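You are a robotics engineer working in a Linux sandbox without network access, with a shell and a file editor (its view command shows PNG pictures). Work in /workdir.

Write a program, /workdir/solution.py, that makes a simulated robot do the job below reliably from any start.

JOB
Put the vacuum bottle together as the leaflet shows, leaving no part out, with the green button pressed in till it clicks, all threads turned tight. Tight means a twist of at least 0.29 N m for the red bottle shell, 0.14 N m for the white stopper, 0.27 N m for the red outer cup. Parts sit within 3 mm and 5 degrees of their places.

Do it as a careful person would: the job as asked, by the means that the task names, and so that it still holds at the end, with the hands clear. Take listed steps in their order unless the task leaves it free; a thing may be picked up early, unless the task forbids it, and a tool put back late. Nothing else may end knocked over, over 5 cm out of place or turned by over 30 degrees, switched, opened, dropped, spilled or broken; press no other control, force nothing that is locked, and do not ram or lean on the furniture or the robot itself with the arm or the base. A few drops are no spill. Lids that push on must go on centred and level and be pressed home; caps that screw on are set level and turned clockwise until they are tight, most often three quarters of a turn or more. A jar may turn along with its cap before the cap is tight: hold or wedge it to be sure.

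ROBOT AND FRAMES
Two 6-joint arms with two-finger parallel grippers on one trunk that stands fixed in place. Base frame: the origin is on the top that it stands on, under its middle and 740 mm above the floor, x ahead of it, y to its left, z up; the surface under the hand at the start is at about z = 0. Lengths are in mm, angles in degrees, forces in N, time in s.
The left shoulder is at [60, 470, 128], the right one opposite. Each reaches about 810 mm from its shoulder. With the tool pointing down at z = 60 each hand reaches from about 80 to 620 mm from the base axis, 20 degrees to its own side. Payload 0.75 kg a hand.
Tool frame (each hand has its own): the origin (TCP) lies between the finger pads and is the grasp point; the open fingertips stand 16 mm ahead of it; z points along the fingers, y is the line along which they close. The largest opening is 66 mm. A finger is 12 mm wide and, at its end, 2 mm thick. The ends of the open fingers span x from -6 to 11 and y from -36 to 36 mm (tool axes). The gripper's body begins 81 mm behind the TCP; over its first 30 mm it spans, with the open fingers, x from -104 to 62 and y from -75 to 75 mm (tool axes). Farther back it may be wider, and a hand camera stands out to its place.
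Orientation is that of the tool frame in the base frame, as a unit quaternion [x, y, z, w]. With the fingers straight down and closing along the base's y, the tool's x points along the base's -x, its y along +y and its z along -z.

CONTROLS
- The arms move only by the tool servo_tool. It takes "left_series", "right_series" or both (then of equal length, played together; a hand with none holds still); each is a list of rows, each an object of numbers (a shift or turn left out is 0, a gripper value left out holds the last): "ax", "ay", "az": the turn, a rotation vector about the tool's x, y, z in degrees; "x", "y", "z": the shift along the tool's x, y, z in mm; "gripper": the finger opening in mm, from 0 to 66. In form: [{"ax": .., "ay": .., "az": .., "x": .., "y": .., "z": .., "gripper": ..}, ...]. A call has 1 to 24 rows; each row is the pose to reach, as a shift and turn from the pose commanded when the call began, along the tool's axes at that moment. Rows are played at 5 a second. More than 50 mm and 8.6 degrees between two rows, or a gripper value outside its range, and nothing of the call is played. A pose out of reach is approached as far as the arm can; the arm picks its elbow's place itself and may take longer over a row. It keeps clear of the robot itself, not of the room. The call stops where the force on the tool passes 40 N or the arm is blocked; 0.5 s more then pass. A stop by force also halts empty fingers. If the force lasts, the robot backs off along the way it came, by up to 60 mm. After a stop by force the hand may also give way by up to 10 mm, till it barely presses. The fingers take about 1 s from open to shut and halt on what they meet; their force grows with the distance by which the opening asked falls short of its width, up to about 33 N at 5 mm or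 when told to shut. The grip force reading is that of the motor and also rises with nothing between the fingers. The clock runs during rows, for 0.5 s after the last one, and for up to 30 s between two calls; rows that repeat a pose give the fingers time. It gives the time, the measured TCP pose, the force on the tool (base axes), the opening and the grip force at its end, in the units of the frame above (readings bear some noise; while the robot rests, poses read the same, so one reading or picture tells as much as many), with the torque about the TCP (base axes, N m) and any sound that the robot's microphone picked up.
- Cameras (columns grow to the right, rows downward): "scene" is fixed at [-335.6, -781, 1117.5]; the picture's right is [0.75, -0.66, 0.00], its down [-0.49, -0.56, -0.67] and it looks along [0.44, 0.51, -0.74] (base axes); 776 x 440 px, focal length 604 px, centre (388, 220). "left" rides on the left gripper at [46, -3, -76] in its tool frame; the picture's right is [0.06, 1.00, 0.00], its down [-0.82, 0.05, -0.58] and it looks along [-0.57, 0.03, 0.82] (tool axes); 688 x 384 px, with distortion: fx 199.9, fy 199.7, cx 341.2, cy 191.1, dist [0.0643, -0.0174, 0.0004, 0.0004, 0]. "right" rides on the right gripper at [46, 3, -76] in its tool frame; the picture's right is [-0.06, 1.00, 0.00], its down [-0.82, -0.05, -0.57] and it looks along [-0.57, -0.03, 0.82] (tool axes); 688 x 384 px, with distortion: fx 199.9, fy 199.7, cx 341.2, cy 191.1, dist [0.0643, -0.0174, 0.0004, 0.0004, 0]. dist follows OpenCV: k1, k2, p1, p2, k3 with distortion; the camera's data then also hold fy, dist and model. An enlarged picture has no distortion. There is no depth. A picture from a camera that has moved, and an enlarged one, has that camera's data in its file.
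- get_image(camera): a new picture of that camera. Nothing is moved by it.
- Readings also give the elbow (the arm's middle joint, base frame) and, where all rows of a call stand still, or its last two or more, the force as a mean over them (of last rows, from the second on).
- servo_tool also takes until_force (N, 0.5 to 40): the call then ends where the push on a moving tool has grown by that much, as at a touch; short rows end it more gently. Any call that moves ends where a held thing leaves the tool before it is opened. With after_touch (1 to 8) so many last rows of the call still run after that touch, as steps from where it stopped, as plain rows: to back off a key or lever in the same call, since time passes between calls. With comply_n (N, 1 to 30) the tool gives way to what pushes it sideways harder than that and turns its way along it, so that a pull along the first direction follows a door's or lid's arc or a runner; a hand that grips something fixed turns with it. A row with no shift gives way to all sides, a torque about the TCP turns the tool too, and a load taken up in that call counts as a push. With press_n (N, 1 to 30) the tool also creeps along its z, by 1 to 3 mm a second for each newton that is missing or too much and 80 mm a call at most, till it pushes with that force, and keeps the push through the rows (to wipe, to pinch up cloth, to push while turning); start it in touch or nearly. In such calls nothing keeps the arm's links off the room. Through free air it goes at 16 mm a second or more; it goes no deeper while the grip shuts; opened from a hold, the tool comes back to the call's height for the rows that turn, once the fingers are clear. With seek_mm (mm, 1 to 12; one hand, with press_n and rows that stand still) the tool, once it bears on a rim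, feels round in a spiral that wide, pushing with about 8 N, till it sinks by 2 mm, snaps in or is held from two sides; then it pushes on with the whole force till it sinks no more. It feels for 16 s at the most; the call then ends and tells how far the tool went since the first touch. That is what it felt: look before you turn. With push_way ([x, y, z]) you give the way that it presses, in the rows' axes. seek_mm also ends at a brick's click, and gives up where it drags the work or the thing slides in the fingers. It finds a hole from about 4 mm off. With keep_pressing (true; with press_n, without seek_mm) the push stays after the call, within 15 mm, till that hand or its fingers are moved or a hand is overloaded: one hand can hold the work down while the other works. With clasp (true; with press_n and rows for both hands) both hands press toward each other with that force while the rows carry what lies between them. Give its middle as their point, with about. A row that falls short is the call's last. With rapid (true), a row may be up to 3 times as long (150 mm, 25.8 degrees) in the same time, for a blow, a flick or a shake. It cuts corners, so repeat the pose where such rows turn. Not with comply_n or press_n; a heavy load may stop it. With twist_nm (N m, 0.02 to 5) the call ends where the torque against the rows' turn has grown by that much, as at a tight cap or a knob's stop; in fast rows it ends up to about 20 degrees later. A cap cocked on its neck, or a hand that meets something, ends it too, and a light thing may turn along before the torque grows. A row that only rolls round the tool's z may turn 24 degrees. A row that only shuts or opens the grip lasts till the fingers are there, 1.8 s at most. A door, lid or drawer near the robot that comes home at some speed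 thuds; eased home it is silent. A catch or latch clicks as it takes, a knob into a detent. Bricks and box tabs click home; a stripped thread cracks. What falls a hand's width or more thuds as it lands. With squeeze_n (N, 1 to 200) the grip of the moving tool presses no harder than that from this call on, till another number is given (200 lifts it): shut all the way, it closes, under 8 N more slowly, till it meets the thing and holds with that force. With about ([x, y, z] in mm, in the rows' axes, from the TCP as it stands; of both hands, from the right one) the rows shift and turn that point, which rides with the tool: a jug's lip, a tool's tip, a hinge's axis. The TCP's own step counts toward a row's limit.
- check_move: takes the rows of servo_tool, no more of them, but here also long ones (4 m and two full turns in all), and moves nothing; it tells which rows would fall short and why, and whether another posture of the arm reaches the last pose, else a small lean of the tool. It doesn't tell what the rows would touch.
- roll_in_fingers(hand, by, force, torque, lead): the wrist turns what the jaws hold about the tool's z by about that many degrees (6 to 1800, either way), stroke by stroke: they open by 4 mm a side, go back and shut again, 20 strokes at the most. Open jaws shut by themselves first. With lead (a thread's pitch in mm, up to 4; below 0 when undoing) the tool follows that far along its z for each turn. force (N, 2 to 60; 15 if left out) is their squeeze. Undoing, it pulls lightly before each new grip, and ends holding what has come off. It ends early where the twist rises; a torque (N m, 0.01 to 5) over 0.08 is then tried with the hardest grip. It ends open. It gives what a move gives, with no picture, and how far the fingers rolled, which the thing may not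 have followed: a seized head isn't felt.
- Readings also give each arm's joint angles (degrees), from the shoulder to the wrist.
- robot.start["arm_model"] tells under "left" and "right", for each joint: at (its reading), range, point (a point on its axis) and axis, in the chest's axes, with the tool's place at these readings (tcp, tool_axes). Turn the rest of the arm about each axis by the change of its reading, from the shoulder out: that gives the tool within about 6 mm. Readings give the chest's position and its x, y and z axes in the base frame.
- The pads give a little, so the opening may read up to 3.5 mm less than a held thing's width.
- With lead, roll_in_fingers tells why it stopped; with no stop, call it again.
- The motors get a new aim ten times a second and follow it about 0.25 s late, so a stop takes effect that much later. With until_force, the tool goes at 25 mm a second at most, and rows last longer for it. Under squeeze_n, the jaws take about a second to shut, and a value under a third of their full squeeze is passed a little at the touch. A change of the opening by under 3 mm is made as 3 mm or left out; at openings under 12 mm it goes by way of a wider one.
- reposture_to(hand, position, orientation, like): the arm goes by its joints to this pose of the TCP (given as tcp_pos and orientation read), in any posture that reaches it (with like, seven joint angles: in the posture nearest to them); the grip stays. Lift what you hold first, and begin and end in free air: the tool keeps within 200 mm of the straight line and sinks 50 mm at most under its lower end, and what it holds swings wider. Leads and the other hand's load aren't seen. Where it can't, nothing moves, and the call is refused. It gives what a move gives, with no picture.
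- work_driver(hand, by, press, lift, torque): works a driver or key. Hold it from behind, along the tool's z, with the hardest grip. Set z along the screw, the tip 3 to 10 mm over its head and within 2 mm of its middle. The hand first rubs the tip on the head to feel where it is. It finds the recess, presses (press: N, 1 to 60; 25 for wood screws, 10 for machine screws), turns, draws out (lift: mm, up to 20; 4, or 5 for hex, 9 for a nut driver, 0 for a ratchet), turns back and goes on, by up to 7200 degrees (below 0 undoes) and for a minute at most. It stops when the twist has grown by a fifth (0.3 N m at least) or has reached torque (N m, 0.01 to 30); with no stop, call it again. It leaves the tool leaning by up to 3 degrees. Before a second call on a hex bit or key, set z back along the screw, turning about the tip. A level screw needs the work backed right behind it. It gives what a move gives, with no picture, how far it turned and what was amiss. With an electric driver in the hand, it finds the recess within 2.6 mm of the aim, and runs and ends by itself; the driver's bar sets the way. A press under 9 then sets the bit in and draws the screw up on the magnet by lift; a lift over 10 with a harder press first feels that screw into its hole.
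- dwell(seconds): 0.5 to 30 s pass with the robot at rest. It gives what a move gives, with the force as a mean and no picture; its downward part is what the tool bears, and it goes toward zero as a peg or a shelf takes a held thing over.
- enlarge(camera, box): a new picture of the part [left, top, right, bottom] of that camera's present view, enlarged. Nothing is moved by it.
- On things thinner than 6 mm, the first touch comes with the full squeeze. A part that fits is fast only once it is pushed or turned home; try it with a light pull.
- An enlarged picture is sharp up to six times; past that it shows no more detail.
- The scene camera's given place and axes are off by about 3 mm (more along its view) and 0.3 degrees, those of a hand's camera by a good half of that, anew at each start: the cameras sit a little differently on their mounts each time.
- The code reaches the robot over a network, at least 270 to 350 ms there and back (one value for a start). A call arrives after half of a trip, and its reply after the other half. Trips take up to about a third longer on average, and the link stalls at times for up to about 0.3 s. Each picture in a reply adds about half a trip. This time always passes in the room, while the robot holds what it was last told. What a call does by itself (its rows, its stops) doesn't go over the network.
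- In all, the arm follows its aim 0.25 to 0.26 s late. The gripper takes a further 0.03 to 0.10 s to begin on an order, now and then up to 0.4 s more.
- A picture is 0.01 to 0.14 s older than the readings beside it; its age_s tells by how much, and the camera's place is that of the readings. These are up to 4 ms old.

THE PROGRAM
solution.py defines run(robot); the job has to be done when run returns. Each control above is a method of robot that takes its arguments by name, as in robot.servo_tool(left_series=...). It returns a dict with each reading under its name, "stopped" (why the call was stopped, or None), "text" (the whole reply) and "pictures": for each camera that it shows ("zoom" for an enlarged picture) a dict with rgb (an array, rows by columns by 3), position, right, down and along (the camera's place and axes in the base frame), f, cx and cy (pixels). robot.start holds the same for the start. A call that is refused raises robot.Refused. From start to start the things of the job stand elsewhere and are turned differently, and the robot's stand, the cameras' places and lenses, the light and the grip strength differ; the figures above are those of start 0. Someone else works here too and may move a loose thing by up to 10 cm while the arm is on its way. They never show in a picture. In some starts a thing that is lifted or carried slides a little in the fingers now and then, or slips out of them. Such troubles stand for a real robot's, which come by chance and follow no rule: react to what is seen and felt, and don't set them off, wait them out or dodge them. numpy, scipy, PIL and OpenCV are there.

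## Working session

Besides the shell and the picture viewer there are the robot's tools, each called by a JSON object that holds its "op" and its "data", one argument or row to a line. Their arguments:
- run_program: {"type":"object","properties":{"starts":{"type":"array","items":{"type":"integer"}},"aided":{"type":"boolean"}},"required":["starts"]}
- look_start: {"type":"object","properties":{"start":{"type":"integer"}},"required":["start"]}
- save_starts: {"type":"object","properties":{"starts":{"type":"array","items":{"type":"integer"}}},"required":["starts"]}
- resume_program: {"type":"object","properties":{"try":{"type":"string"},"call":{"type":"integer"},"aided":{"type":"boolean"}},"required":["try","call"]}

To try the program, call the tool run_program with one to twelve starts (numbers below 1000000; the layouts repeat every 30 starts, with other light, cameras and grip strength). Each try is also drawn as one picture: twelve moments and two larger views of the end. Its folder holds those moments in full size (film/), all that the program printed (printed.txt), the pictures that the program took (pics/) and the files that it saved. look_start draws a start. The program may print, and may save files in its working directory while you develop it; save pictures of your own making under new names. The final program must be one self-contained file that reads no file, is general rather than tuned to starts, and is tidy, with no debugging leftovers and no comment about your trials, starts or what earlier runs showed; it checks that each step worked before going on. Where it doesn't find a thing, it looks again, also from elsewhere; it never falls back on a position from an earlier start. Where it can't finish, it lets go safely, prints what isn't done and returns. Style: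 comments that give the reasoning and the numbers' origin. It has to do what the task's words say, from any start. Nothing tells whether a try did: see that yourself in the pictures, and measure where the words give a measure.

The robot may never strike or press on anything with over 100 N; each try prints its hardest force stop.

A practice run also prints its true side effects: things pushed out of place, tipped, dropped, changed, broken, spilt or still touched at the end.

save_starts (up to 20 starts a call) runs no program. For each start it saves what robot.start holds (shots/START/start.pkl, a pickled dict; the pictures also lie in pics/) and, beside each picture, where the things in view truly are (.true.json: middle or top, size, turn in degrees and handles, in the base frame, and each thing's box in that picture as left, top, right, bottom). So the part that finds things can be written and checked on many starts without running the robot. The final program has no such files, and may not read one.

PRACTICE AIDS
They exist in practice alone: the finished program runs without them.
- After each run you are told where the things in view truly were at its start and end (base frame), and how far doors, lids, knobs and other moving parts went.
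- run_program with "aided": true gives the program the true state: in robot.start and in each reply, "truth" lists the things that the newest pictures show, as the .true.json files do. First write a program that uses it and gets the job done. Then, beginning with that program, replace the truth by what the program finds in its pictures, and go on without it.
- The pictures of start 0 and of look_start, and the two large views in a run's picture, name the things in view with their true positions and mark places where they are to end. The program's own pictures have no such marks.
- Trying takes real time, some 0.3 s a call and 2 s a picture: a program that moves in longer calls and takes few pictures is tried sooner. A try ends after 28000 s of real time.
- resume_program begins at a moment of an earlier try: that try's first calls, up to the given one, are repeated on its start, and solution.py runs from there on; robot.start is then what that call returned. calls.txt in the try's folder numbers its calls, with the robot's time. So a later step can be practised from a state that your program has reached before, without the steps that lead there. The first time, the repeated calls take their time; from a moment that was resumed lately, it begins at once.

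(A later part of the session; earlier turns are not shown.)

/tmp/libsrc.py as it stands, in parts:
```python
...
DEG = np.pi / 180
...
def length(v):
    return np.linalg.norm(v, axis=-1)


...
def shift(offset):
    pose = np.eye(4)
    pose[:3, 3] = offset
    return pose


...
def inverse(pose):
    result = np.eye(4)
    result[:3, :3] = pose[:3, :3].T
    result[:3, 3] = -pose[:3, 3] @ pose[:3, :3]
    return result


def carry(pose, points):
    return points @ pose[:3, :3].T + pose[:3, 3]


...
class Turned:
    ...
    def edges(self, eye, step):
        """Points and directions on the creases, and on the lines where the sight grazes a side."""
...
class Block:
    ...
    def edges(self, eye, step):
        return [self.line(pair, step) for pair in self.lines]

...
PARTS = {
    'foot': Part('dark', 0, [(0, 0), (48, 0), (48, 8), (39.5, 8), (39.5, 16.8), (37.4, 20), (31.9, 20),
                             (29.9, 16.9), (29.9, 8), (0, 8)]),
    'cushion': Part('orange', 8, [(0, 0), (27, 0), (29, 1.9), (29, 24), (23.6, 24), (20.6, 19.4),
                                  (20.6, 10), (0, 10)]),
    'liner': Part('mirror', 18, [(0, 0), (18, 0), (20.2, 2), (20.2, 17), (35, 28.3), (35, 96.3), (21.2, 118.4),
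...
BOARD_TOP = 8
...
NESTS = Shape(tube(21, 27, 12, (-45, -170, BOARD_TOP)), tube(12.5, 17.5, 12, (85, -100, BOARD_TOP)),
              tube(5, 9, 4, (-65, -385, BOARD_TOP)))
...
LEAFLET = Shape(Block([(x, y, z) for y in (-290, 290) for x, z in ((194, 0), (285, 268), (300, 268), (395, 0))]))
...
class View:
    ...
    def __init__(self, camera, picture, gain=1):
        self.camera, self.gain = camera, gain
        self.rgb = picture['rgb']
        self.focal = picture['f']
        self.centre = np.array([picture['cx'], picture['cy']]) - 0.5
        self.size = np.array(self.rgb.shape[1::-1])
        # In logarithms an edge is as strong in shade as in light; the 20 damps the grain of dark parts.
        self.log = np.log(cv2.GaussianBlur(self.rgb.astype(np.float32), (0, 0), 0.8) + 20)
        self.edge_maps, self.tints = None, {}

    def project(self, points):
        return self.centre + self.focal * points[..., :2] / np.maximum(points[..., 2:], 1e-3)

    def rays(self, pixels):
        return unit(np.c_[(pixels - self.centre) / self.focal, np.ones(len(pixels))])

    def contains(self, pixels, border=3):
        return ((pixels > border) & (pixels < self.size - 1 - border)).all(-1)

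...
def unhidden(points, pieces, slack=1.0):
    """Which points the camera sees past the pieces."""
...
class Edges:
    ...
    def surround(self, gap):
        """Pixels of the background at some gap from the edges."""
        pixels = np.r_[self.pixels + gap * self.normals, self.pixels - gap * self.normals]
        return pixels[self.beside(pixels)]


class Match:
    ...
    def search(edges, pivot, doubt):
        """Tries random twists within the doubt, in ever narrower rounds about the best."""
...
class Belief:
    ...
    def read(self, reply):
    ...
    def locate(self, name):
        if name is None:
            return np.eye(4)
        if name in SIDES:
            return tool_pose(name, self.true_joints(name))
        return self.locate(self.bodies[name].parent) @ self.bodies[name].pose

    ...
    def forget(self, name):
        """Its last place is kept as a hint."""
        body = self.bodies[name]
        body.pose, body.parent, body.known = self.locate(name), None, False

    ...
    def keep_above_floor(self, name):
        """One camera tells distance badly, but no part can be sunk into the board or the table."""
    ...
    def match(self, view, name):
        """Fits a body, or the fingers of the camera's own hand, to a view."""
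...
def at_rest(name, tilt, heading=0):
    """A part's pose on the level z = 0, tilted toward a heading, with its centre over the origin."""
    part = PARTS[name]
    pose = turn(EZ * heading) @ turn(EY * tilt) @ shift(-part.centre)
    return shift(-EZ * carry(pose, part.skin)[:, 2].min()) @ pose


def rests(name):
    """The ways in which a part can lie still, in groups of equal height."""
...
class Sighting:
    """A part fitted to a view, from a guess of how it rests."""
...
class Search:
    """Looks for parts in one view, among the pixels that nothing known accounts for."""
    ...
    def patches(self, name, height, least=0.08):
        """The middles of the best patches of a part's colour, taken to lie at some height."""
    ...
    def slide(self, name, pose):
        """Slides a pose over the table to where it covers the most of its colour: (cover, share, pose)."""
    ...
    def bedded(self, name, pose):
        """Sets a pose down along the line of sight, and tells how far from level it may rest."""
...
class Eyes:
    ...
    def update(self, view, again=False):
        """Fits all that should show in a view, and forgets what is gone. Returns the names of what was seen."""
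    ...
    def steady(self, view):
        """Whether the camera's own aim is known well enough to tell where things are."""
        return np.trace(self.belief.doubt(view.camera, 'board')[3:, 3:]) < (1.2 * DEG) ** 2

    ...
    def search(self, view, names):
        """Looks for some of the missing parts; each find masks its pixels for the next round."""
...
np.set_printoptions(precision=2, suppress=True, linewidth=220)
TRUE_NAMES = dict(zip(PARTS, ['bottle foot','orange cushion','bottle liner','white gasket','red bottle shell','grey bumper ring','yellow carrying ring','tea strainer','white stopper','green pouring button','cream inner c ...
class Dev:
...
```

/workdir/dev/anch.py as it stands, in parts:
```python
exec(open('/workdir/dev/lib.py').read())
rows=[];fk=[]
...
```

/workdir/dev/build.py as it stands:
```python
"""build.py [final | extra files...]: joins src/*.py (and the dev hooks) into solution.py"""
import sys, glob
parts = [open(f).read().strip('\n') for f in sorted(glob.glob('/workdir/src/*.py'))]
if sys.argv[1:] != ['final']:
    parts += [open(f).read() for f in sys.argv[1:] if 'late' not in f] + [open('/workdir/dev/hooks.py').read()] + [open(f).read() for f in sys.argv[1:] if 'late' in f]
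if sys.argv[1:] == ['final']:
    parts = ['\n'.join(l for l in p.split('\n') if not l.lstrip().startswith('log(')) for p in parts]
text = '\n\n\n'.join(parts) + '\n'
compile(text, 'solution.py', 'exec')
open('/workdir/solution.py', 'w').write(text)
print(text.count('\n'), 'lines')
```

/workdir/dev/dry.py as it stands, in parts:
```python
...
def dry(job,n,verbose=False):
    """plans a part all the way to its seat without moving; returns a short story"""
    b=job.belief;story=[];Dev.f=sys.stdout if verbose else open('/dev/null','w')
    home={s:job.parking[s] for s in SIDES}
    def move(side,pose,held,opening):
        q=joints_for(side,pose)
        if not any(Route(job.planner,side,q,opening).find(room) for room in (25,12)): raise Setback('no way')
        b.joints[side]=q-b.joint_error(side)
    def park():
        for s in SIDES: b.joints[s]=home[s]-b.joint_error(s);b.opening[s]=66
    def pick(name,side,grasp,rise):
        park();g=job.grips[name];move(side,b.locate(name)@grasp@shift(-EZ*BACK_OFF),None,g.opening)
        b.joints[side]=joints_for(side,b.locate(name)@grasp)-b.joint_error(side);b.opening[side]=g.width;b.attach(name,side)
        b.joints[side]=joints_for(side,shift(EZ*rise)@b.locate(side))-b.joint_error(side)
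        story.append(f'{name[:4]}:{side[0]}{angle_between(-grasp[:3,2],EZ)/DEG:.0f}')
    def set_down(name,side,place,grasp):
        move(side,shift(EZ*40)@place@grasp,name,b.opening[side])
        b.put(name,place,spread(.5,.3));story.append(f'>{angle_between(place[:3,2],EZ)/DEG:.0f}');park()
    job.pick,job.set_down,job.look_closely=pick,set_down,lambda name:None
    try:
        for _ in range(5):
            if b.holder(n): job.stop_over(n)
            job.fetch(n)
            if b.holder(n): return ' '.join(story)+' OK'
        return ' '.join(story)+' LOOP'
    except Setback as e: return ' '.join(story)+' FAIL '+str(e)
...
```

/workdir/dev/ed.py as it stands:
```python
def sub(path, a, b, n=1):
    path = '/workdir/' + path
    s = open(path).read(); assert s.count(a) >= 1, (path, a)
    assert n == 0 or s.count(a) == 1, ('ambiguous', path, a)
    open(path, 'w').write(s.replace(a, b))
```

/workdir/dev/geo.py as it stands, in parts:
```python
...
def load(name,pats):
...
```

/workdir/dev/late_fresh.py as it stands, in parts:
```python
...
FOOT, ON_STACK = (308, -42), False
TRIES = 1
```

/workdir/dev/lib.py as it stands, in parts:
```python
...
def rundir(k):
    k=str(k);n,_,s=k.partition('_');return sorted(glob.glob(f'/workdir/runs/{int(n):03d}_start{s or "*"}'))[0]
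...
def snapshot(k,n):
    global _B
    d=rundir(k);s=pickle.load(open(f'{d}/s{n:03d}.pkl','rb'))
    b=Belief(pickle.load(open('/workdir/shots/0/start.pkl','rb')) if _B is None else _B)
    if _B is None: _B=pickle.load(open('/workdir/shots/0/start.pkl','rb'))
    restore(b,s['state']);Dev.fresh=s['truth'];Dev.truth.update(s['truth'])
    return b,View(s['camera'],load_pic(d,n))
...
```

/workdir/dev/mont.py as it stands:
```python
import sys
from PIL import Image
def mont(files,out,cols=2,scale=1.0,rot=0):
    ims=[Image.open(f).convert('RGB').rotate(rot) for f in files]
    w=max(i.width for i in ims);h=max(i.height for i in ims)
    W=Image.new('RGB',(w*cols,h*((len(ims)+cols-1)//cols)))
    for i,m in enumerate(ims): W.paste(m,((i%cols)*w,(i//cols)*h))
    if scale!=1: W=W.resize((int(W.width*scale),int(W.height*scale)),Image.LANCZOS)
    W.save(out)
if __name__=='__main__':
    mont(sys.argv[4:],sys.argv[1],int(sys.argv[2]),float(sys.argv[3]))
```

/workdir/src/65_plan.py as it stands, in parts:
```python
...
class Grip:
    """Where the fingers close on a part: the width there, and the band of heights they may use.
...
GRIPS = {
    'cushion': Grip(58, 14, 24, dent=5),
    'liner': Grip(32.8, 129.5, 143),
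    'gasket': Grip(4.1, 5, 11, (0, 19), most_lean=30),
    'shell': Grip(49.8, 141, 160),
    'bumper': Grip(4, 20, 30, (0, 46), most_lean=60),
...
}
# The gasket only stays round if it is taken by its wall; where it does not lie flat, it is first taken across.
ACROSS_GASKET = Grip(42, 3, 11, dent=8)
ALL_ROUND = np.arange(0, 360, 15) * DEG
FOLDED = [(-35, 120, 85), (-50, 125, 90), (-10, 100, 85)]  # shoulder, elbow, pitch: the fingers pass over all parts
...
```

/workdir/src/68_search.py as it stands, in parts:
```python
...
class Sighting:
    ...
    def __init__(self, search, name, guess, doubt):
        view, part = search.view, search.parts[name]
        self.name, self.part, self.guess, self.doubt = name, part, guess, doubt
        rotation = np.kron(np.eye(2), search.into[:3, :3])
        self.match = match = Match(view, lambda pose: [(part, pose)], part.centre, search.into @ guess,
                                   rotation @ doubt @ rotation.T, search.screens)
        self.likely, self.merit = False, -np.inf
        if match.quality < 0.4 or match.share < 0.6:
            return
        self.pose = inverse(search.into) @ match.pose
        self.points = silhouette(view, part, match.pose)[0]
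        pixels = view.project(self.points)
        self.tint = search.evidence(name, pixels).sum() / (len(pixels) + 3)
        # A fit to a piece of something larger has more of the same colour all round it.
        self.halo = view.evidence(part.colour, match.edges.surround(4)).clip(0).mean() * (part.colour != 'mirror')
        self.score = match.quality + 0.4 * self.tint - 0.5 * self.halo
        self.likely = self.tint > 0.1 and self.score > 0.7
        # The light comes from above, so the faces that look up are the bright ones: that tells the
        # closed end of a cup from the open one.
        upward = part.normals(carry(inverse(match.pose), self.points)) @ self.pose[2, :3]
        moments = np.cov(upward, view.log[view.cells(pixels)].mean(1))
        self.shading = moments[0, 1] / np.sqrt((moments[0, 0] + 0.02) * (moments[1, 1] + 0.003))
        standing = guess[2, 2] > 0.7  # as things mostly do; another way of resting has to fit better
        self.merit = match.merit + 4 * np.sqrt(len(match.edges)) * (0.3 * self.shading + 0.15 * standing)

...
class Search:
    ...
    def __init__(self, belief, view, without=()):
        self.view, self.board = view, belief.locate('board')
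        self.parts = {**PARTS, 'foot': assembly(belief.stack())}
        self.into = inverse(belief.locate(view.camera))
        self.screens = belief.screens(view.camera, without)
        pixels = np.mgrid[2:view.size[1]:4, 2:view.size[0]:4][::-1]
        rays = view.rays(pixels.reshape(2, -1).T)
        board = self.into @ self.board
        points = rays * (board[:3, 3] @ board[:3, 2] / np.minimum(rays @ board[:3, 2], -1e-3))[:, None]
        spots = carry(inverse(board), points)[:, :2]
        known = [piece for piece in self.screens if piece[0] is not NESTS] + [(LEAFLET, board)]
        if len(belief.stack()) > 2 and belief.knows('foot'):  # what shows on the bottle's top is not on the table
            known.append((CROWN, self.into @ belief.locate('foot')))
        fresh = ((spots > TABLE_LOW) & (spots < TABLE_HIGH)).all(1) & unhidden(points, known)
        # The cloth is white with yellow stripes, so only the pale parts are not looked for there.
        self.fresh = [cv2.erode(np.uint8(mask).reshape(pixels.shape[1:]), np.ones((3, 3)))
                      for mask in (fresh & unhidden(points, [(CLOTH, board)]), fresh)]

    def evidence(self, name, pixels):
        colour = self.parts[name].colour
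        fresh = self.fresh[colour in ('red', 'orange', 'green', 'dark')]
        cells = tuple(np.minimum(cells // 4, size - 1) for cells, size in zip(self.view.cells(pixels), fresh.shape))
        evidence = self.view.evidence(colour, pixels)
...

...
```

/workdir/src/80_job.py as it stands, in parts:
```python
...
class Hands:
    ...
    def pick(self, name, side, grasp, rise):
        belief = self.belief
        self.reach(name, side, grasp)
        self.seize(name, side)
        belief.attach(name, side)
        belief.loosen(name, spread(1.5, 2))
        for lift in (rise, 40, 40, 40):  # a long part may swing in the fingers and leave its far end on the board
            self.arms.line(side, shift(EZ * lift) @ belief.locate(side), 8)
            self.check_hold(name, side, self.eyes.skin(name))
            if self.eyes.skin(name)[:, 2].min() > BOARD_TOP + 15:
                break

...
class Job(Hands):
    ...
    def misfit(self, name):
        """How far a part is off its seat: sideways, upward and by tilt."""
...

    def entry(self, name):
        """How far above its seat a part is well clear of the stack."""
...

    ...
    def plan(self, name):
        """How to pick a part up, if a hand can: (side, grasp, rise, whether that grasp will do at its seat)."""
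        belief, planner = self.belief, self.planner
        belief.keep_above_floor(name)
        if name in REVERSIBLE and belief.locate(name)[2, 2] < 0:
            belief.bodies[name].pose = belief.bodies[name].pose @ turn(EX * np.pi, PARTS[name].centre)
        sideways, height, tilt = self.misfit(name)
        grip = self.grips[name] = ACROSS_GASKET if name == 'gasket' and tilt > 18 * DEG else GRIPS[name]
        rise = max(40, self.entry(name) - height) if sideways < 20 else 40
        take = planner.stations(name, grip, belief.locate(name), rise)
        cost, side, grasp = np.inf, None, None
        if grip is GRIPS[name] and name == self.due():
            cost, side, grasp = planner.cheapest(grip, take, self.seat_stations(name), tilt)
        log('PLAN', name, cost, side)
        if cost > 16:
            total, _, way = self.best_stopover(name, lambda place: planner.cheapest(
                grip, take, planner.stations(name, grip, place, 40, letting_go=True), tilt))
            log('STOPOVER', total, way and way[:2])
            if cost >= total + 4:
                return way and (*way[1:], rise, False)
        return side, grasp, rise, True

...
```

```bash
cd /workdir && V=1 dev/L 53_3009 30 72 | cut -c1-200 | grep -v "repos" | cut -c1-90,150-; d=runs/053_start3009; python3 dev/mont.py /tmp/a.png 2 0.75 $(ls $d/v03[4-9].jpg | head -4)
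```

```text
[30 1135s] LOOKOUT right 38 ['strainer']
[31 1142s]   . servo r 15 tcp [ 268.5 -157.   343.7] lag [-0.36 -0.26 -1.06  0.04 -0.42  00  stops so far: 5
[32 1146s]   . servo r 15 tcp [541.3 -93.7 295.3] lag [-0.07 -0.1  -1.81 -0.19  0.4   0.39stops so far: 5
[33 1146s] FOUND strainer right camera 0.76 26.31
[34 1146s] ORIENT right False [0.37 0.4  0.4  0.4  0.32]
[34 1146s] GONE after close-up strainer 0.25
[36 1146s] LOOKOUT left -38 ['strainer']
[37 1156s]   . servo r 13 tcp [ 444.2 -441.7  340.1] lag [-0.47 -1.46  0.11  0.01  0.11 -0 stops so far: 5
[38 1159s]   . servo r 13 tcp [ 189.9 -545.6  249.8] lag [-0.18 -0.29 -0.24 -0.05  0.2  -0 stops so far: 5
[40 1163s]   . servo l 11 tcp [452.3 319.3 305.5] lag [-0.17  0.13 -1.98 -0.12  0.06 -0.46tops so far: 5
[41 1166s]   . servo l 11 tcp [540.9  92.2 292.3] lag [-0.15 -0.81 -0.77  0.09 -0.33 -0.51tops so far: 5
[42 1166s] ORIENT left True [0.69 0.55 0.69 0.56 0.56]
[44 1166s] LOOKOUT left -40 ['strainer']
[45 1173s]   . servo l 13 tcp [403.6 188.2 345. ] lag [-0.28 -1.71  0.46  0.11  0.01  0.37tops so far: 5
[46 1176s]   . servo l 12 tcp [278.1 286.5 340.4] lag [-0.14 -0.7  -0.16  0.07 -0.09  0.22ps so far: 5
[47 1176s] ORIENT left True [0.7 0.7 0.7 0.7 0.7]
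[47 1176s] LOOKOUT left -10 ['strainer']
[48 1180s]   . servo l 6 tcp [360.8 417.8 338.7] lag [ 0.12 -0.35 -0.62  0.07 -0.4  -0.31]stops so far: 5
[50 1180s] LOOKOUT left -65 ['strainer']
[51 1185s]   . servo l 10 tcp [195.1 179.2 339.4] lag [-0.28 -0.77 -0.63  0.03  0.06 -0.04ps so far: 5
[53 1185s] LOOKOUT left -85 ['strainer']
[54 1189s]   . servo l 7 tcp [ 78.3 258.8 286.3] lag [-0.05 -0.96  0.11  0.01  0.19  0.15]tops so far: 5
[57 1189s] LOOKOUT left -22 ['strainer']
[58 1196s]   . servo l 16 tcp [163.9 429.8 284.9] lag [-0.83 -0.33  0.06  0.12 -0.15 -0.9 tops so far: 5
[61 1196s] LOOKOUT right -15 ['strainer']
[62 1201s]   . servo l 5 tcp [269.4 451.9 237.7] lag [-0.07 -0.15 -0.05  0.16  0.01 -0.48]ps so far: 5
[63 1203s]   . servo r 5 tcp [ 167.  -499.5  283.8] lag [ 0.58  0.19 -1.36  0.06  0.23  0.  stops so far: 5
[65 1203s] SETBACK strainer it was not found
[66 1206s]   . servo r 5 tcp [ 165.7 -498.5  328.7] lag [-0.09  0.3  -1.07 -0.03  0.04 -0.10  stops so far: 5
[67 1208s]   . servo r 4 tcp [ 189.3 -545.7  252.5] lag [-0.02 -0.44  0.28 -0.1  -0.41  0.tops so far: 5
[67 1208s] END cpu 31.62
```

View /tmp/a.png

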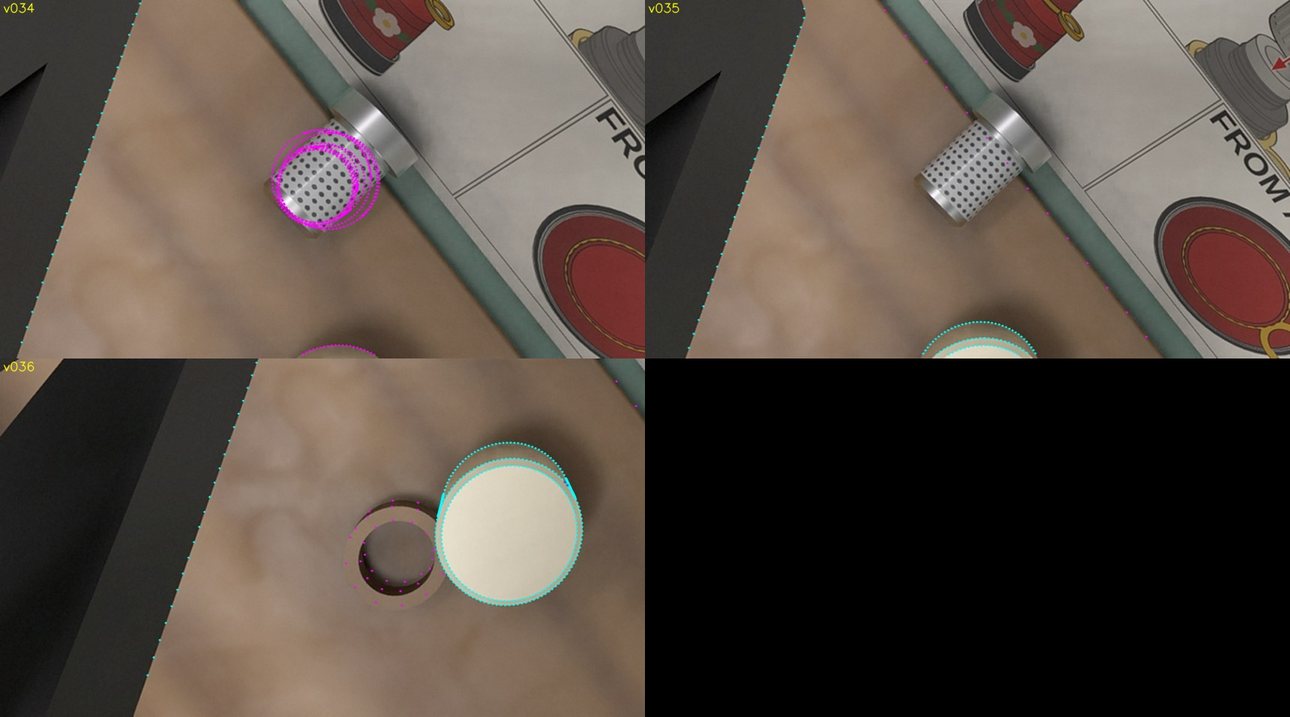

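```bash
cd /workdir && cat > /tmp/st.py <<'E'
exec(open('/workdir/dev/lib.py').read())
Dev.f=open('/dev/null','w')
ims=[]
for n in [33,34,35,42,43,44]:
    b,v=snapshot('53_3009',n)
    v.gain=pickle.load(open(rundir('53_3009')+'/ck_strainer1.pkl','rb'))['gains'][v.camera.split()[0]]
    e=Eyes.__new__(Eyes);e.belief=b;e.leads={};b.forget('strainer')
    os.chdir('/tmp');e.update(v)
    p=v.project(carry(inverse(b.locate(v.camera)),np.array([538,-89,20.])))
    if not v.contains(p): continue
    print(n,v.camera,round(v.focal),Dev.fresh.get('tea strainer'),e.steady(v))
    S=Search(b,v)
    for g in rests('strainer'):
        for spot in S.patches('strainer',BOARD_TOP+carry(g[0],PARTS['strainer'].middle)[2]):
            if length(spot[:2]-(538,-89))<50:
                tries=[S.slide('strainer',shift((*spot[:2],BOARD_TOP))@pose) for pose in g]
                for _,share,pose in sorted(tries,key=lambda t:-t[0])[:3]:
                    s=Sighting(S,'strainer',*S.bedded('strainer',pose))
                    print('   ',pose[:3,2].round(1),(round(s.match.quality,2),round(s.match.share,2))+((round(s.tint,2),round(s.halo,2),round(s.score,2),carry(s.pose,s.part.centre).round(0).tolist(),s.pose[:3,2].round(1).tolist()) if hasattr(s,'score') else ()))
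    pose=S.slide('strainer',shift((538,-89,8))@at_rest('strainer',83*DEG,0))[2]
    s=Sighting(S,'strainer',*S.bedded('strainer',pose));print('  true heading',carry(pose,s.part.centre),s.match.quality,vars(s).get('tint'),vars(s).get('halo'),vars(s).get('score'))
    pose=shift((538,-89,8))@at_rest('strainer',83*DEG,0)
    s=Sighting(S,'strainer',*S.bedded('strainer',pose));print('  true place',s.match.quality,vars(s).get('tint'),vars(s).get('halo'),vars(s).get('score'))
E
python3 /tmp/st.py 2>&1 | sed 's/np.float64//g; s/np.float32//g'
```

```text
33 right camera 190 {'name': 'tea strainer', 'centre': [538.0, -89.0, 20.0], 'size': [32.0, 32.0, 43.0], 'yaw': 94.0, 'tilt': 91, 'foot_top_z': [-3.0, 43.0]} True
    [0. 0. 1.] ((0.39), 1.0)
    [-1.   0.3  0.1] ((0.48), 1.0, (0.51), (0.24), (0.57), [529.0, -91.0, 16.0], [-1.0, -0.0, 0.0])
    [0.9 0.5 0.1] ((0.45), 1.0, (0.45), (0.53), (0.36), [538.0, -85.0, 19.0], [0.8, 0.5, 0.4])
    [-1.   0.   0.1] ((0.49), 1.0, (0.53), (0.43), (0.49), [529.0, -91.0, 16.0], [-1.0, -0.0, -0.1])
    [ 0.  0. -1.] ((0.6), 1.0, (0.84), (0.34), (0.76), [530.0, -91.0, 27.0], [0.1, 0.0, -1.0])
  true heading [535.53 -94.56  22.35] 0.5643460884463054 0.4571991750262042 0.6378032450138893 0.4283241359498424
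  true place 0.4876006967061046 0.37302836291781455 0.6567777471436076 0.3084231683014267
34 right camera 1195 {'name': 'tea strainer', 'centre': [538.0, -89.0, 20.0], 'size': [32.0, 32.0, 43.0], 'yaw': 94.0, 'tilt': 91, 'foot_top_z': [-3.0, 43.0]} True
    [0. 0. 1.] ((0.3), 1.0)
    [-1.   0.   0.1] ((0.28), 1.0)
    [1.  0.  0.1] ((0.51), 1.0, (0.66), (0.36), (0.59), [535.0, -90.0, 25.0], [1.0, 0.1, 0.0])
    [-1.   0.3  0.1] ((0.25), 1.0)
    [-0.7  0.7  0.1] ((0.27), 1.0)
    [-0.9  0.5  0.1] ((0.19), 1.0)
    [-0.5  0.9  0.1] ((0.26), 1.0)
    [ 0.  0. -1.] ((0.28), 1.0)
  true heading [534.91 -90.54  22.35] 0.39147141196610225 None None None
  true place 0.5098113579243959 0.6593458034459895 0.4816954593235634 0.53270194964101
35 right camera 1064 {'name': 'tea strainer', 'centre': [538.0, -89.0, 20.0], 'size': [32.0, 32.0, 43.0], 'yaw': 94.0, 'tilt': 91, 'foot_top_z': [-3.0, 43.0]} True
    [0. 0. 1.] ((0.36), 1.0)
    [-1.   0.   0.1] ((0.31), 1.0)
    [1.  0.  0.1] ((0.55), 1.0, (0.67), (0.51), (0.57), [536.0, -90.0, 29.0], [1.0, 0.1, 0.1])
    [1.  0.3 0.1] ((0.54), 1.0, (0.66), (0.36), (0.62), [535.0, -90.0, 25.0], [1.0, 0.1, 0.0])
    [-0.9 -0.5  0.1] ((0.28), 1.0)
    [-0.7 -0.7  0.1] ((0.27), 1.0)
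    [-0.5 -0.9  0.1] ((0.28), 1.0)
    [ 0.  0. -1.] ((0.29), 1.0)
  true heading [537.07 -89.    22.35] 0.4234116879427588 0.6724031541445468 0.5163650320295742 0.4341904335857904
  true place 0.577761826365892 0.6662384912228613 0.5441562604195314 0.5721790926452708
42 left camera 190 {'name': 'tea strainer', 'centre': [538.0, -89.0, 20.0], 'size': [32.0, 32.0, 43.0], 'yaw': 94.0, 'tilt': 91, 'foot_top_z': [-3.0, 43.0]} True
    [0. 0. 1.] ((0.37), 1.0)
    [-0.9  0.5  0.1] ((0.47), 1.0, (0.51), (0.44), (0.45), [539.0, -91.0, 20.0], [-1.0, 0.2, 0.0])
    [1.  0.3 0.1] ((0.53), 1.0, (0.47), (0.41), (0.52), [539.0, -89.0, 20.0], [0.9, 0.3, -0.2])
    [-1.   0.3  0.1] ((0.43), 1.0, (0.51), (0.23), (0.51), [535.0, -93.0, 21.0], [-1.0, 0.3, 0.1])
    [ 0.  0. -1.] ((0.45), 1.0, (0.74), (0.42), (0.53), [532.0, -85.0, 30.0], [-0.0, -0.4, -0.9])
  true heading [534.91 -89.    22.35] 0.523884114708622 0.5169675463560842 0.5780430811998255 0.44164959265114284
  true place 0.4967907490050504 0.506603028523915 0.5699115238811828 0.414476198474025
43 left camera 1029 {'name': 'tea strainer', 'centre': [538.0, -89.0, 20.0], 'size': [32.0, 32.0, 43.0], 'yaw': 94.0, 'tilt': 91, 'foot_top_z': [-3.0, 43.0]} True
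    [0. 0. 1.] ((0.28), 1.0)
    [1.  0.3 0.1] ((0.57), 1.0, (0.67), (0.31), (0.68), [536.0, -90.0, 22.0], [1.0, 0.1, -0.0])
    [1.  0.  0.1] ((0.49), 1.0, (0.64), (0.41), (0.54), [536.0, -90.0, 21.0], [1.0, 0.1, 0.0])
    [-1.   0.   0.1] ((0.34), 1.0)
    [ 0.  0. -1.] ((0.36), 1.0)
  true heading [538.   -90.54  22.35] 0.5553006328190575 0.6381565922293939 0.49573270112595913 0.5626969191478356
  true place 0.5636471887934663 0.6286704245922483 0.37479334215884264 0.6277186875509444
```

```bash
cd /workdir && python3 - <<'E'
exec(open('/workdir/dev/ed.py').read())
sub('src/68_search.py',"""        # A fit to a piece of something larger has more of the same colour all round it.
        self.halo = view.evidence(part.colour, match.edges.surround(4)).clip(0).mean() * (part.colour != 'mirror')
""","""        # A fit to a piece of something larger has more of the same colour all round it. The leaflet has all colours.
        around = match.edges.surround(4)
        alike = view.evidence(part.colour, around).clip(0) * unhidden(3000 * view.rays(around), search.leaflet)
        self.halo = alike.mean() * (part.colour != 'mirror')
""")
sub('src/68_search.py',"""        known = [piece for piece in self.screens if piece[0] is not NESTS] + [(LEAFLET, board)]
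""","""        self.leaflet = [(LEAFLET, board)]
        known = [piece for piece in self.screens if piece[0] is not NESTS] + self.leaflet
""")
sub('src/65_plan.py',"""# The gasket only stays round if it is taken by its wall; where it does not lie flat, it is first taken across.
ACROSS_GASKET = Grip(42, 3, 11, dent=8)
""","""# These only serve to set a part down elsewhere: across a gasket that does not lie flat, although that squeezes it
# oval, and by the basket of a strainer whose flange lies against something.
MAKESHIFTS = {'gasket': Grip(42, 3, 11, dent=8), 'strainer': Grip(23.6, 14, 30)}
""")
s=open('src/80_job.py').read()
a=s.index("        sideways, height, tilt = self.misfit(name)\n        grip = self.grips[name] = ACROSS");b=s.index("        rise = max(40, self.entry(name) - height)")
s=s[:a]+'''        askew = name == 'gasket' and self.misfit(name)[2] > 18 * DEG
        plan = None if askew else self.plan_with(name, GRIPS[name])
        return plan or name in MAKESHIFTS and self.plan_with(name, MAKESHIFTS[name])

    def plan_with(self, name, grip):
        belief, planner, (sideways, height, tilt) = self.belief, self.planner, self.misfit(name)
        self.grips[name] = grip
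'''+s[b:]
s=s.replace('''        belief, planner = self.belief, self.planner
        belief.keep_above_floor(name)''','''        belief = self.belief
        belief.keep_above_floor(name)''')
open('src/80_job.py','w').write(s)
E
grep -n "ACROSS" src/*.py; sed -n '/def plan(self/,/def in_the_way/p' src/80_job.py; sed -n '/^def unhidden/,/^$/p' src/*.py; python3 /tmp/st.py 2>&1 | sed 's/np.float64//g; s/np.float32//g' | grep -v "1.0)$\|true"
```

```text
    def plan(self, name):
        """How to pick a part up, if a hand can: (side, grasp, rise, whether that grasp will do at its seat)."""
        belief = self.belief
        belief.keep_above_floor(name)
        if name in REVERSIBLE and belief.locate(name)[2, 2] < 0:
            belief.bodies[name].pose = belief.bodies[name].pose @ turn(EX * np.pi, PARTS[name].centre)
        askew = name == 'gasket' and self.misfit(name)[2] > 18 * DEG
        plan = None if askew else self.plan_with(name, GRIPS[name])
        return plan or name in MAKESHIFTS and self.plan_with(name, MAKESHIFTS[name])

    def plan_with(self, name, grip):
        belief, planner, (sideways, height, tilt) = self.belief, self.planner, self.misfit(name)
        self.grips[name] = grip
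        rise = max(40, self.entry(name) - height) if sideways < 20 else 40
        take = planner.stations(name, grip, belief.locate(name), rise)
        cost, side, grasp = np.inf, None, None
        if grip is GRIPS[name] and name == self.due():
            cost, side, grasp = planner.cheapest(grip, take, self.seat_stations(name), tilt)
        log('PLAN', name, cost, side)
        if cost > 16:
            total, _, way = self.best_stopover(name, lambda place: planner.cheapest(
                grip, take, planner.stations(name, grip, place, 40, letting_go=True), tilt))
            log('STOPOVER', total, way and way[:2])
            if cost >= total + 4:
                return way and (*way[1:], rise, False)
        return side, grasp, rise, True

    def in_the_way(self, name):
def unhidden(points, pieces, slack=1.0):
    """Which points the camera sees past the pieces."""
    ways = length(points)
    seen = np.ones(len(points), bool)
    for shape, pose in pieces:
        seen &= shape.pierce(inverse(pose)[:3, 3], points / ways[:, None] @ pose[:3, :3]) > ways - slack
    return seen

33 right camera 190 {'name': 'tea strainer', 'centre': [538.0, -89.0, 20.0], 'size': [32.0, 32.0, 43.0], 'yaw': 94.0, 'tilt': 91, 'foot_top_z': [-3.0, 43.0]} True
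    [-1.   0.3  0.1] ((0.48), 1.0, (0.51), (0.07), (0.65), [529.0, -91.0, 16.0], [-1.0, -0.0, 0.0])
    [0.9 0.5 0.1] ((0.45), 1.0, (0.45), (0.08), (0.59), [538.0, -85.0, 19.0], [0.8, 0.5, 0.4])
    [-1.   0.   0.1] ((0.49), 1.0, (0.53), (0.18), (0.61), [529.0, -91.0, 16.0], [-1.0, -0.0, -0.1])
    [ 0.  0. -1.] ((0.6), 1.0, (0.84), (0.27), (0.8), [530.0, -91.0, 27.0], [0.1, 0.0, -1.0])
34 right camera 1195 {'name': 'tea strainer', 'centre': [538.0, -89.0, 20.0], 'size': [32.0, 32.0, 43.0], 'yaw': 94.0, 'tilt': 91, 'foot_top_z': [-3.0, 43.0]} True
    [1.  0.  0.1] ((0.51), 1.0, (0.66), (0.17), (0.69), [535.0, -90.0, 25.0], [1.0, 0.1, 0.0])
35 right camera 1064 {'name': 'tea strainer', 'centre': [538.0, -89.0, 20.0], 'size': [32.0, 32.0, 43.0], 'yaw': 94.0, 'tilt': 91, 'foot_top_z': [-3.0, 43.0]} True
    [1.  0.  0.1] ((0.55), 1.0, (0.67), (0.11), (0.77), [536.0, -90.0, 29.0], [1.0, 0.1, 0.1])
    [1.  0.3 0.1] ((0.54), 1.0, (0.66), (0.17), (0.72), [535.0, -90.0, 25.0], [1.0, 0.1, 0.0])
42 left camera 190 {'name': 'tea strainer', 'centre': [538.0, -89.0, 20.0], 'size': [32.0, 32.0, 43.0], 'yaw': 94.0, 'tilt': 91, 'foot_top_z': [-3.0, 43.0]} True
    [-0.9  0.5  0.1] ((0.47), 1.0, (0.51), (0.08), (0.64), [539.0, -91.0, 20.0], [-1.0, 0.2, 0.0])
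    [1.  0.3 0.1] ((0.53), 1.0, (0.47), (0.16), (0.64), [539.0, -89.0, 20.0], [0.9, 0.3, -0.2])
    [-1.   0.3  0.1] ((0.43), 1.0, (0.51), (0.05), (0.61), [535.0, -93.0, 21.0], [-1.0, 0.3, 0.1])
    [ 0.  0. -1.] ((0.45), 1.0, (0.74), (0.39), (0.55), [532.0, -85.0, 30.0], [-0.0, -0.4, -0.9])
43 left camera 1029 {'name': 'tea strainer', 'centre': [538.0, -89.0, 20.0], 'size': [32.0, 32.0, 43.0], 'yaw': 94.0, 'tilt': 91, 'foot_top_z': [-3.0, 43.0]} True
    [1.  0.3 0.1] ((0.57), 1.0, (0.67), (0.11), (0.79), [536.0, -90.0, 22.0], [1.0, 0.1, -0.0])
    [1.  0.  0.1] ((0.49), 1.0, (0.64), (0.18), (0.65), [536.0, -90.0, 21.0], [1.0, 0.1, 0.0])
```

```bash
cd /workdir && sed -i 's/^TRIES = 1/TRIES = 6/' dev/late_fresh.py && python3 dev/build.py dev/late_fresh.py
```

```text
2698 lines
```

{"op": "resume_program", "data": {
  "try": "050_start3009",
  "call": 660,
  "aided": true
}}

```text
start 3009: the program ran to its end; ended at 1478 s after 191 calls; force stops 0; side effects: none; picture: runs/054_start3009/film.png
truly, at the start (base frame, mm): orange cushion middle [197.0, -102.0, 20.0], turned 30.0 degrees; bottle liner middle [318.0, -210.0, 81.0], turned -90.0 degrees; white gasket middle [229.0, -410.0, 14.0], turned -56.0 degrees; grey bumper ring middle [477.0, -321.0, 23.0], turned -76.0 degrees; yellow carrying ring middle [335.0, 282.0, 12.0], turned 38.0 degrees; tea strainer middle [401.0, -32.0, 30.0], turned -70.0 degrees; cream inner cup middle [487.0, -153.0, 30.0], turned 57.0 degrees; red bottle shell middle [418.0, 125.0, 51.0], turned -99.0 degrees; white stopper middle [220.0, 262.0, 23.0], turned 96.0 degrees; green pouring button middle [294.0, -395.0, 15.0], turned 136.0 degrees; red outer cup middle [380.0, -448.0, 41.0], turned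 -106.0 degrees; bottle foot middle [308.0, -40.0, 18.0], turned -90.0 degrees; bottle work board middle [363.0, -40.0, 10.0], turned -90.0 degrees; leaflet middle [656.0, -40.0, 133.0], turned -90.0 degrees; yellow teacloth middle [307.0, -604.0, 26.0], its own corners [[311.0, -573.0, 1.0], [401.0, -646.0, 1.0], [336.0, -546.0, 1.0], [192.0, -616.0, 1.0]], 17% lying open
truly, at the end (base frame, mm): grey bumper ring middle [308.0, -42.0, 31.0], turned -46.0 degrees; yellow carrying ring middle [307.0, -57.0, 155.0], turned -91.0 degrees; tea strainer middle [307.0, -42.0, 176.0], turned 89.0 degrees; cream inner cup middle [487.0, -153.0, 30.0], turned 57.0 degrees; red bottle shell middle [308.0, -42.0, 102.0], turned -52.0 degrees; white stopper middle [220.0, 262.0, 23.0], turned 96.0 degrees; green pouring button middle [294.0, -395.0, 15.0], turned 136.0 degrees; red outer cup middle [380.0, -448.0, 41.0], turned -106.0 degrees; yellow teacloth middle [307.0, -604.0, 26.0], its own corners [[311.0, -573.0, 1.0], [401.0, -646.0, 1.0], [336.0, -546.0, 1.0], [192.0, -616.0, 1.0]], 17% lying open
strainer: it is no longer where it was
['foot', 'cushion', 'liner', 'gasket', 'shell', 'bumper', 'ring', 'strainer']
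```

```bash
cd /workdir && dev/L 54_3009 30 191 | cut -c1-130 | grep -v "SINK\|MISS\|HOLD" | head -60; grep -c leant runs/054*/log.txt; python3 dev/build.py
```

```text
[31 1138s] LOOKOUT right 38 ['strainer']
[36 1149s] LOOKOUT left -38 ['strainer']
[42 1167s] ORIENT left True [0.51 0.69 0.69 0.55 0.55]
[42 1167s] FOUND strainer left camera 0.71 25.80
[43 1167s] ORIENT left False [0.47 0.49 0.46 0.4  0.44]
[43 1167s] FOUND strainer left camera 0.84 76.96
[43 1167s] GO AND SEE 0.50 right
[49 1184s] PLAN strainer inf None
[49 1184s] STOPOVER 32.27 ['28.41439446010718' 'right']
[53 1206s] ORIENT right True [0.43 0.45 0.5  0.5  0.54]
[53 1206s] ORIENT right True [0.52 0.53 0.55 0.49 0.55]
[55 1211s] ORIENT right True [0.53 0.53 0.52 0.49 0.53]
[55 1211s] SETBACK strainer it is no longer where it was
[58 1221s] STEP strainer 2 
[65 1221s] LOOKOUT right 30 ['strainer']
[67 1233s] ORIENT right True [0.82 0.82 0.82 0.82 0.82]
[67 1233s] LOOKOUT right 0 ['strainer']
[71 1237s] LOOKOUT right 60 ['strainer']
[75 1243s] LOOKOUT right 25 ['strainer']
[77 1249s] LOOKOUT right 75 ['strainer']
[81 1252s] LOOKOUT right 38 ['strainer']
[84 1263s] FOUND strainer right camera 0.72 22.46
[85 1263s] ORIENT right False [0.46 0.47 0.44 0.37 0.24]
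[85 1263s] GONE after close-up strainer 0.28
[87 1263s] LOOKOUT left -38 ['strainer']
[91 1281s] FOUND strainer left camera 0.77 23.20
[92 1281s] ORIENT left False [0.25 0.28 0.24 0.26 0.27]
[92 1281s] FOUND strainer left camera 0.85 75.94
[92 1281s] GO AND SEE 0.48 right
[98 1298s] PLAN strainer inf None
[98 1298s] STOPOVER 32.20 ['28.354956454888484' 'right']
[101 1320s] ORIENT right False [0.5  0.49 0.5  0.49 0.5 ]
[102 1320s] ORIENT right False [0.28 0.42 0.48 0.48 0.46]
[104 1324s] ORIENT right False [0.39 0.4  0.41 0.49 0.45]
[106 1328s] ORIENT right True [0.42 0.43 0.42 0.53 0.43]
[106 1328s] ORIENT right True [0.44 0.46 0.44 0.47 0.52]
[112 1340s] GRIP strainer 30.70 26.10
[114 1342s] ORIENT right False [0 0 0 0 0]
[114 1342s] SET DOWN [[  0.99   0.     0.12]
 [280.35  78.45  19.35]]
[117 1361s] ORIENT right True [0.76 0.76 0.8  0.72 0.8 ]
[119 1364s] ORIENT right True [0.81 0.82 0.86 0.82 0.87]
[128 1379s] ORIENT right True [0.69 0.69 0.47 0.68 0.69]
[128 1379s] STEP strainer 3 
[133 1389s] GO AND SEE 0.07 left
[137 1397s] PLAN strainer 3.35 left
[150 1418s] GRIP strainer 31.10 24.90
[152 1420s] HOVER strainer 0.00
[155 1428s] PECK strainer 34 [0. 0. 0.]
[181 1466s] DOWN? strainer [2.08 1.08 1.15]
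[187 1477s] ON SEAT? strainer 1.35 0.18 0.38
[187 1477s] SEATED? strainer [1.35 0.18 0.38]
[187 1477s] STEP stopper 1 
[187 1477s] END cpu 114.80
0
2668 lines
```

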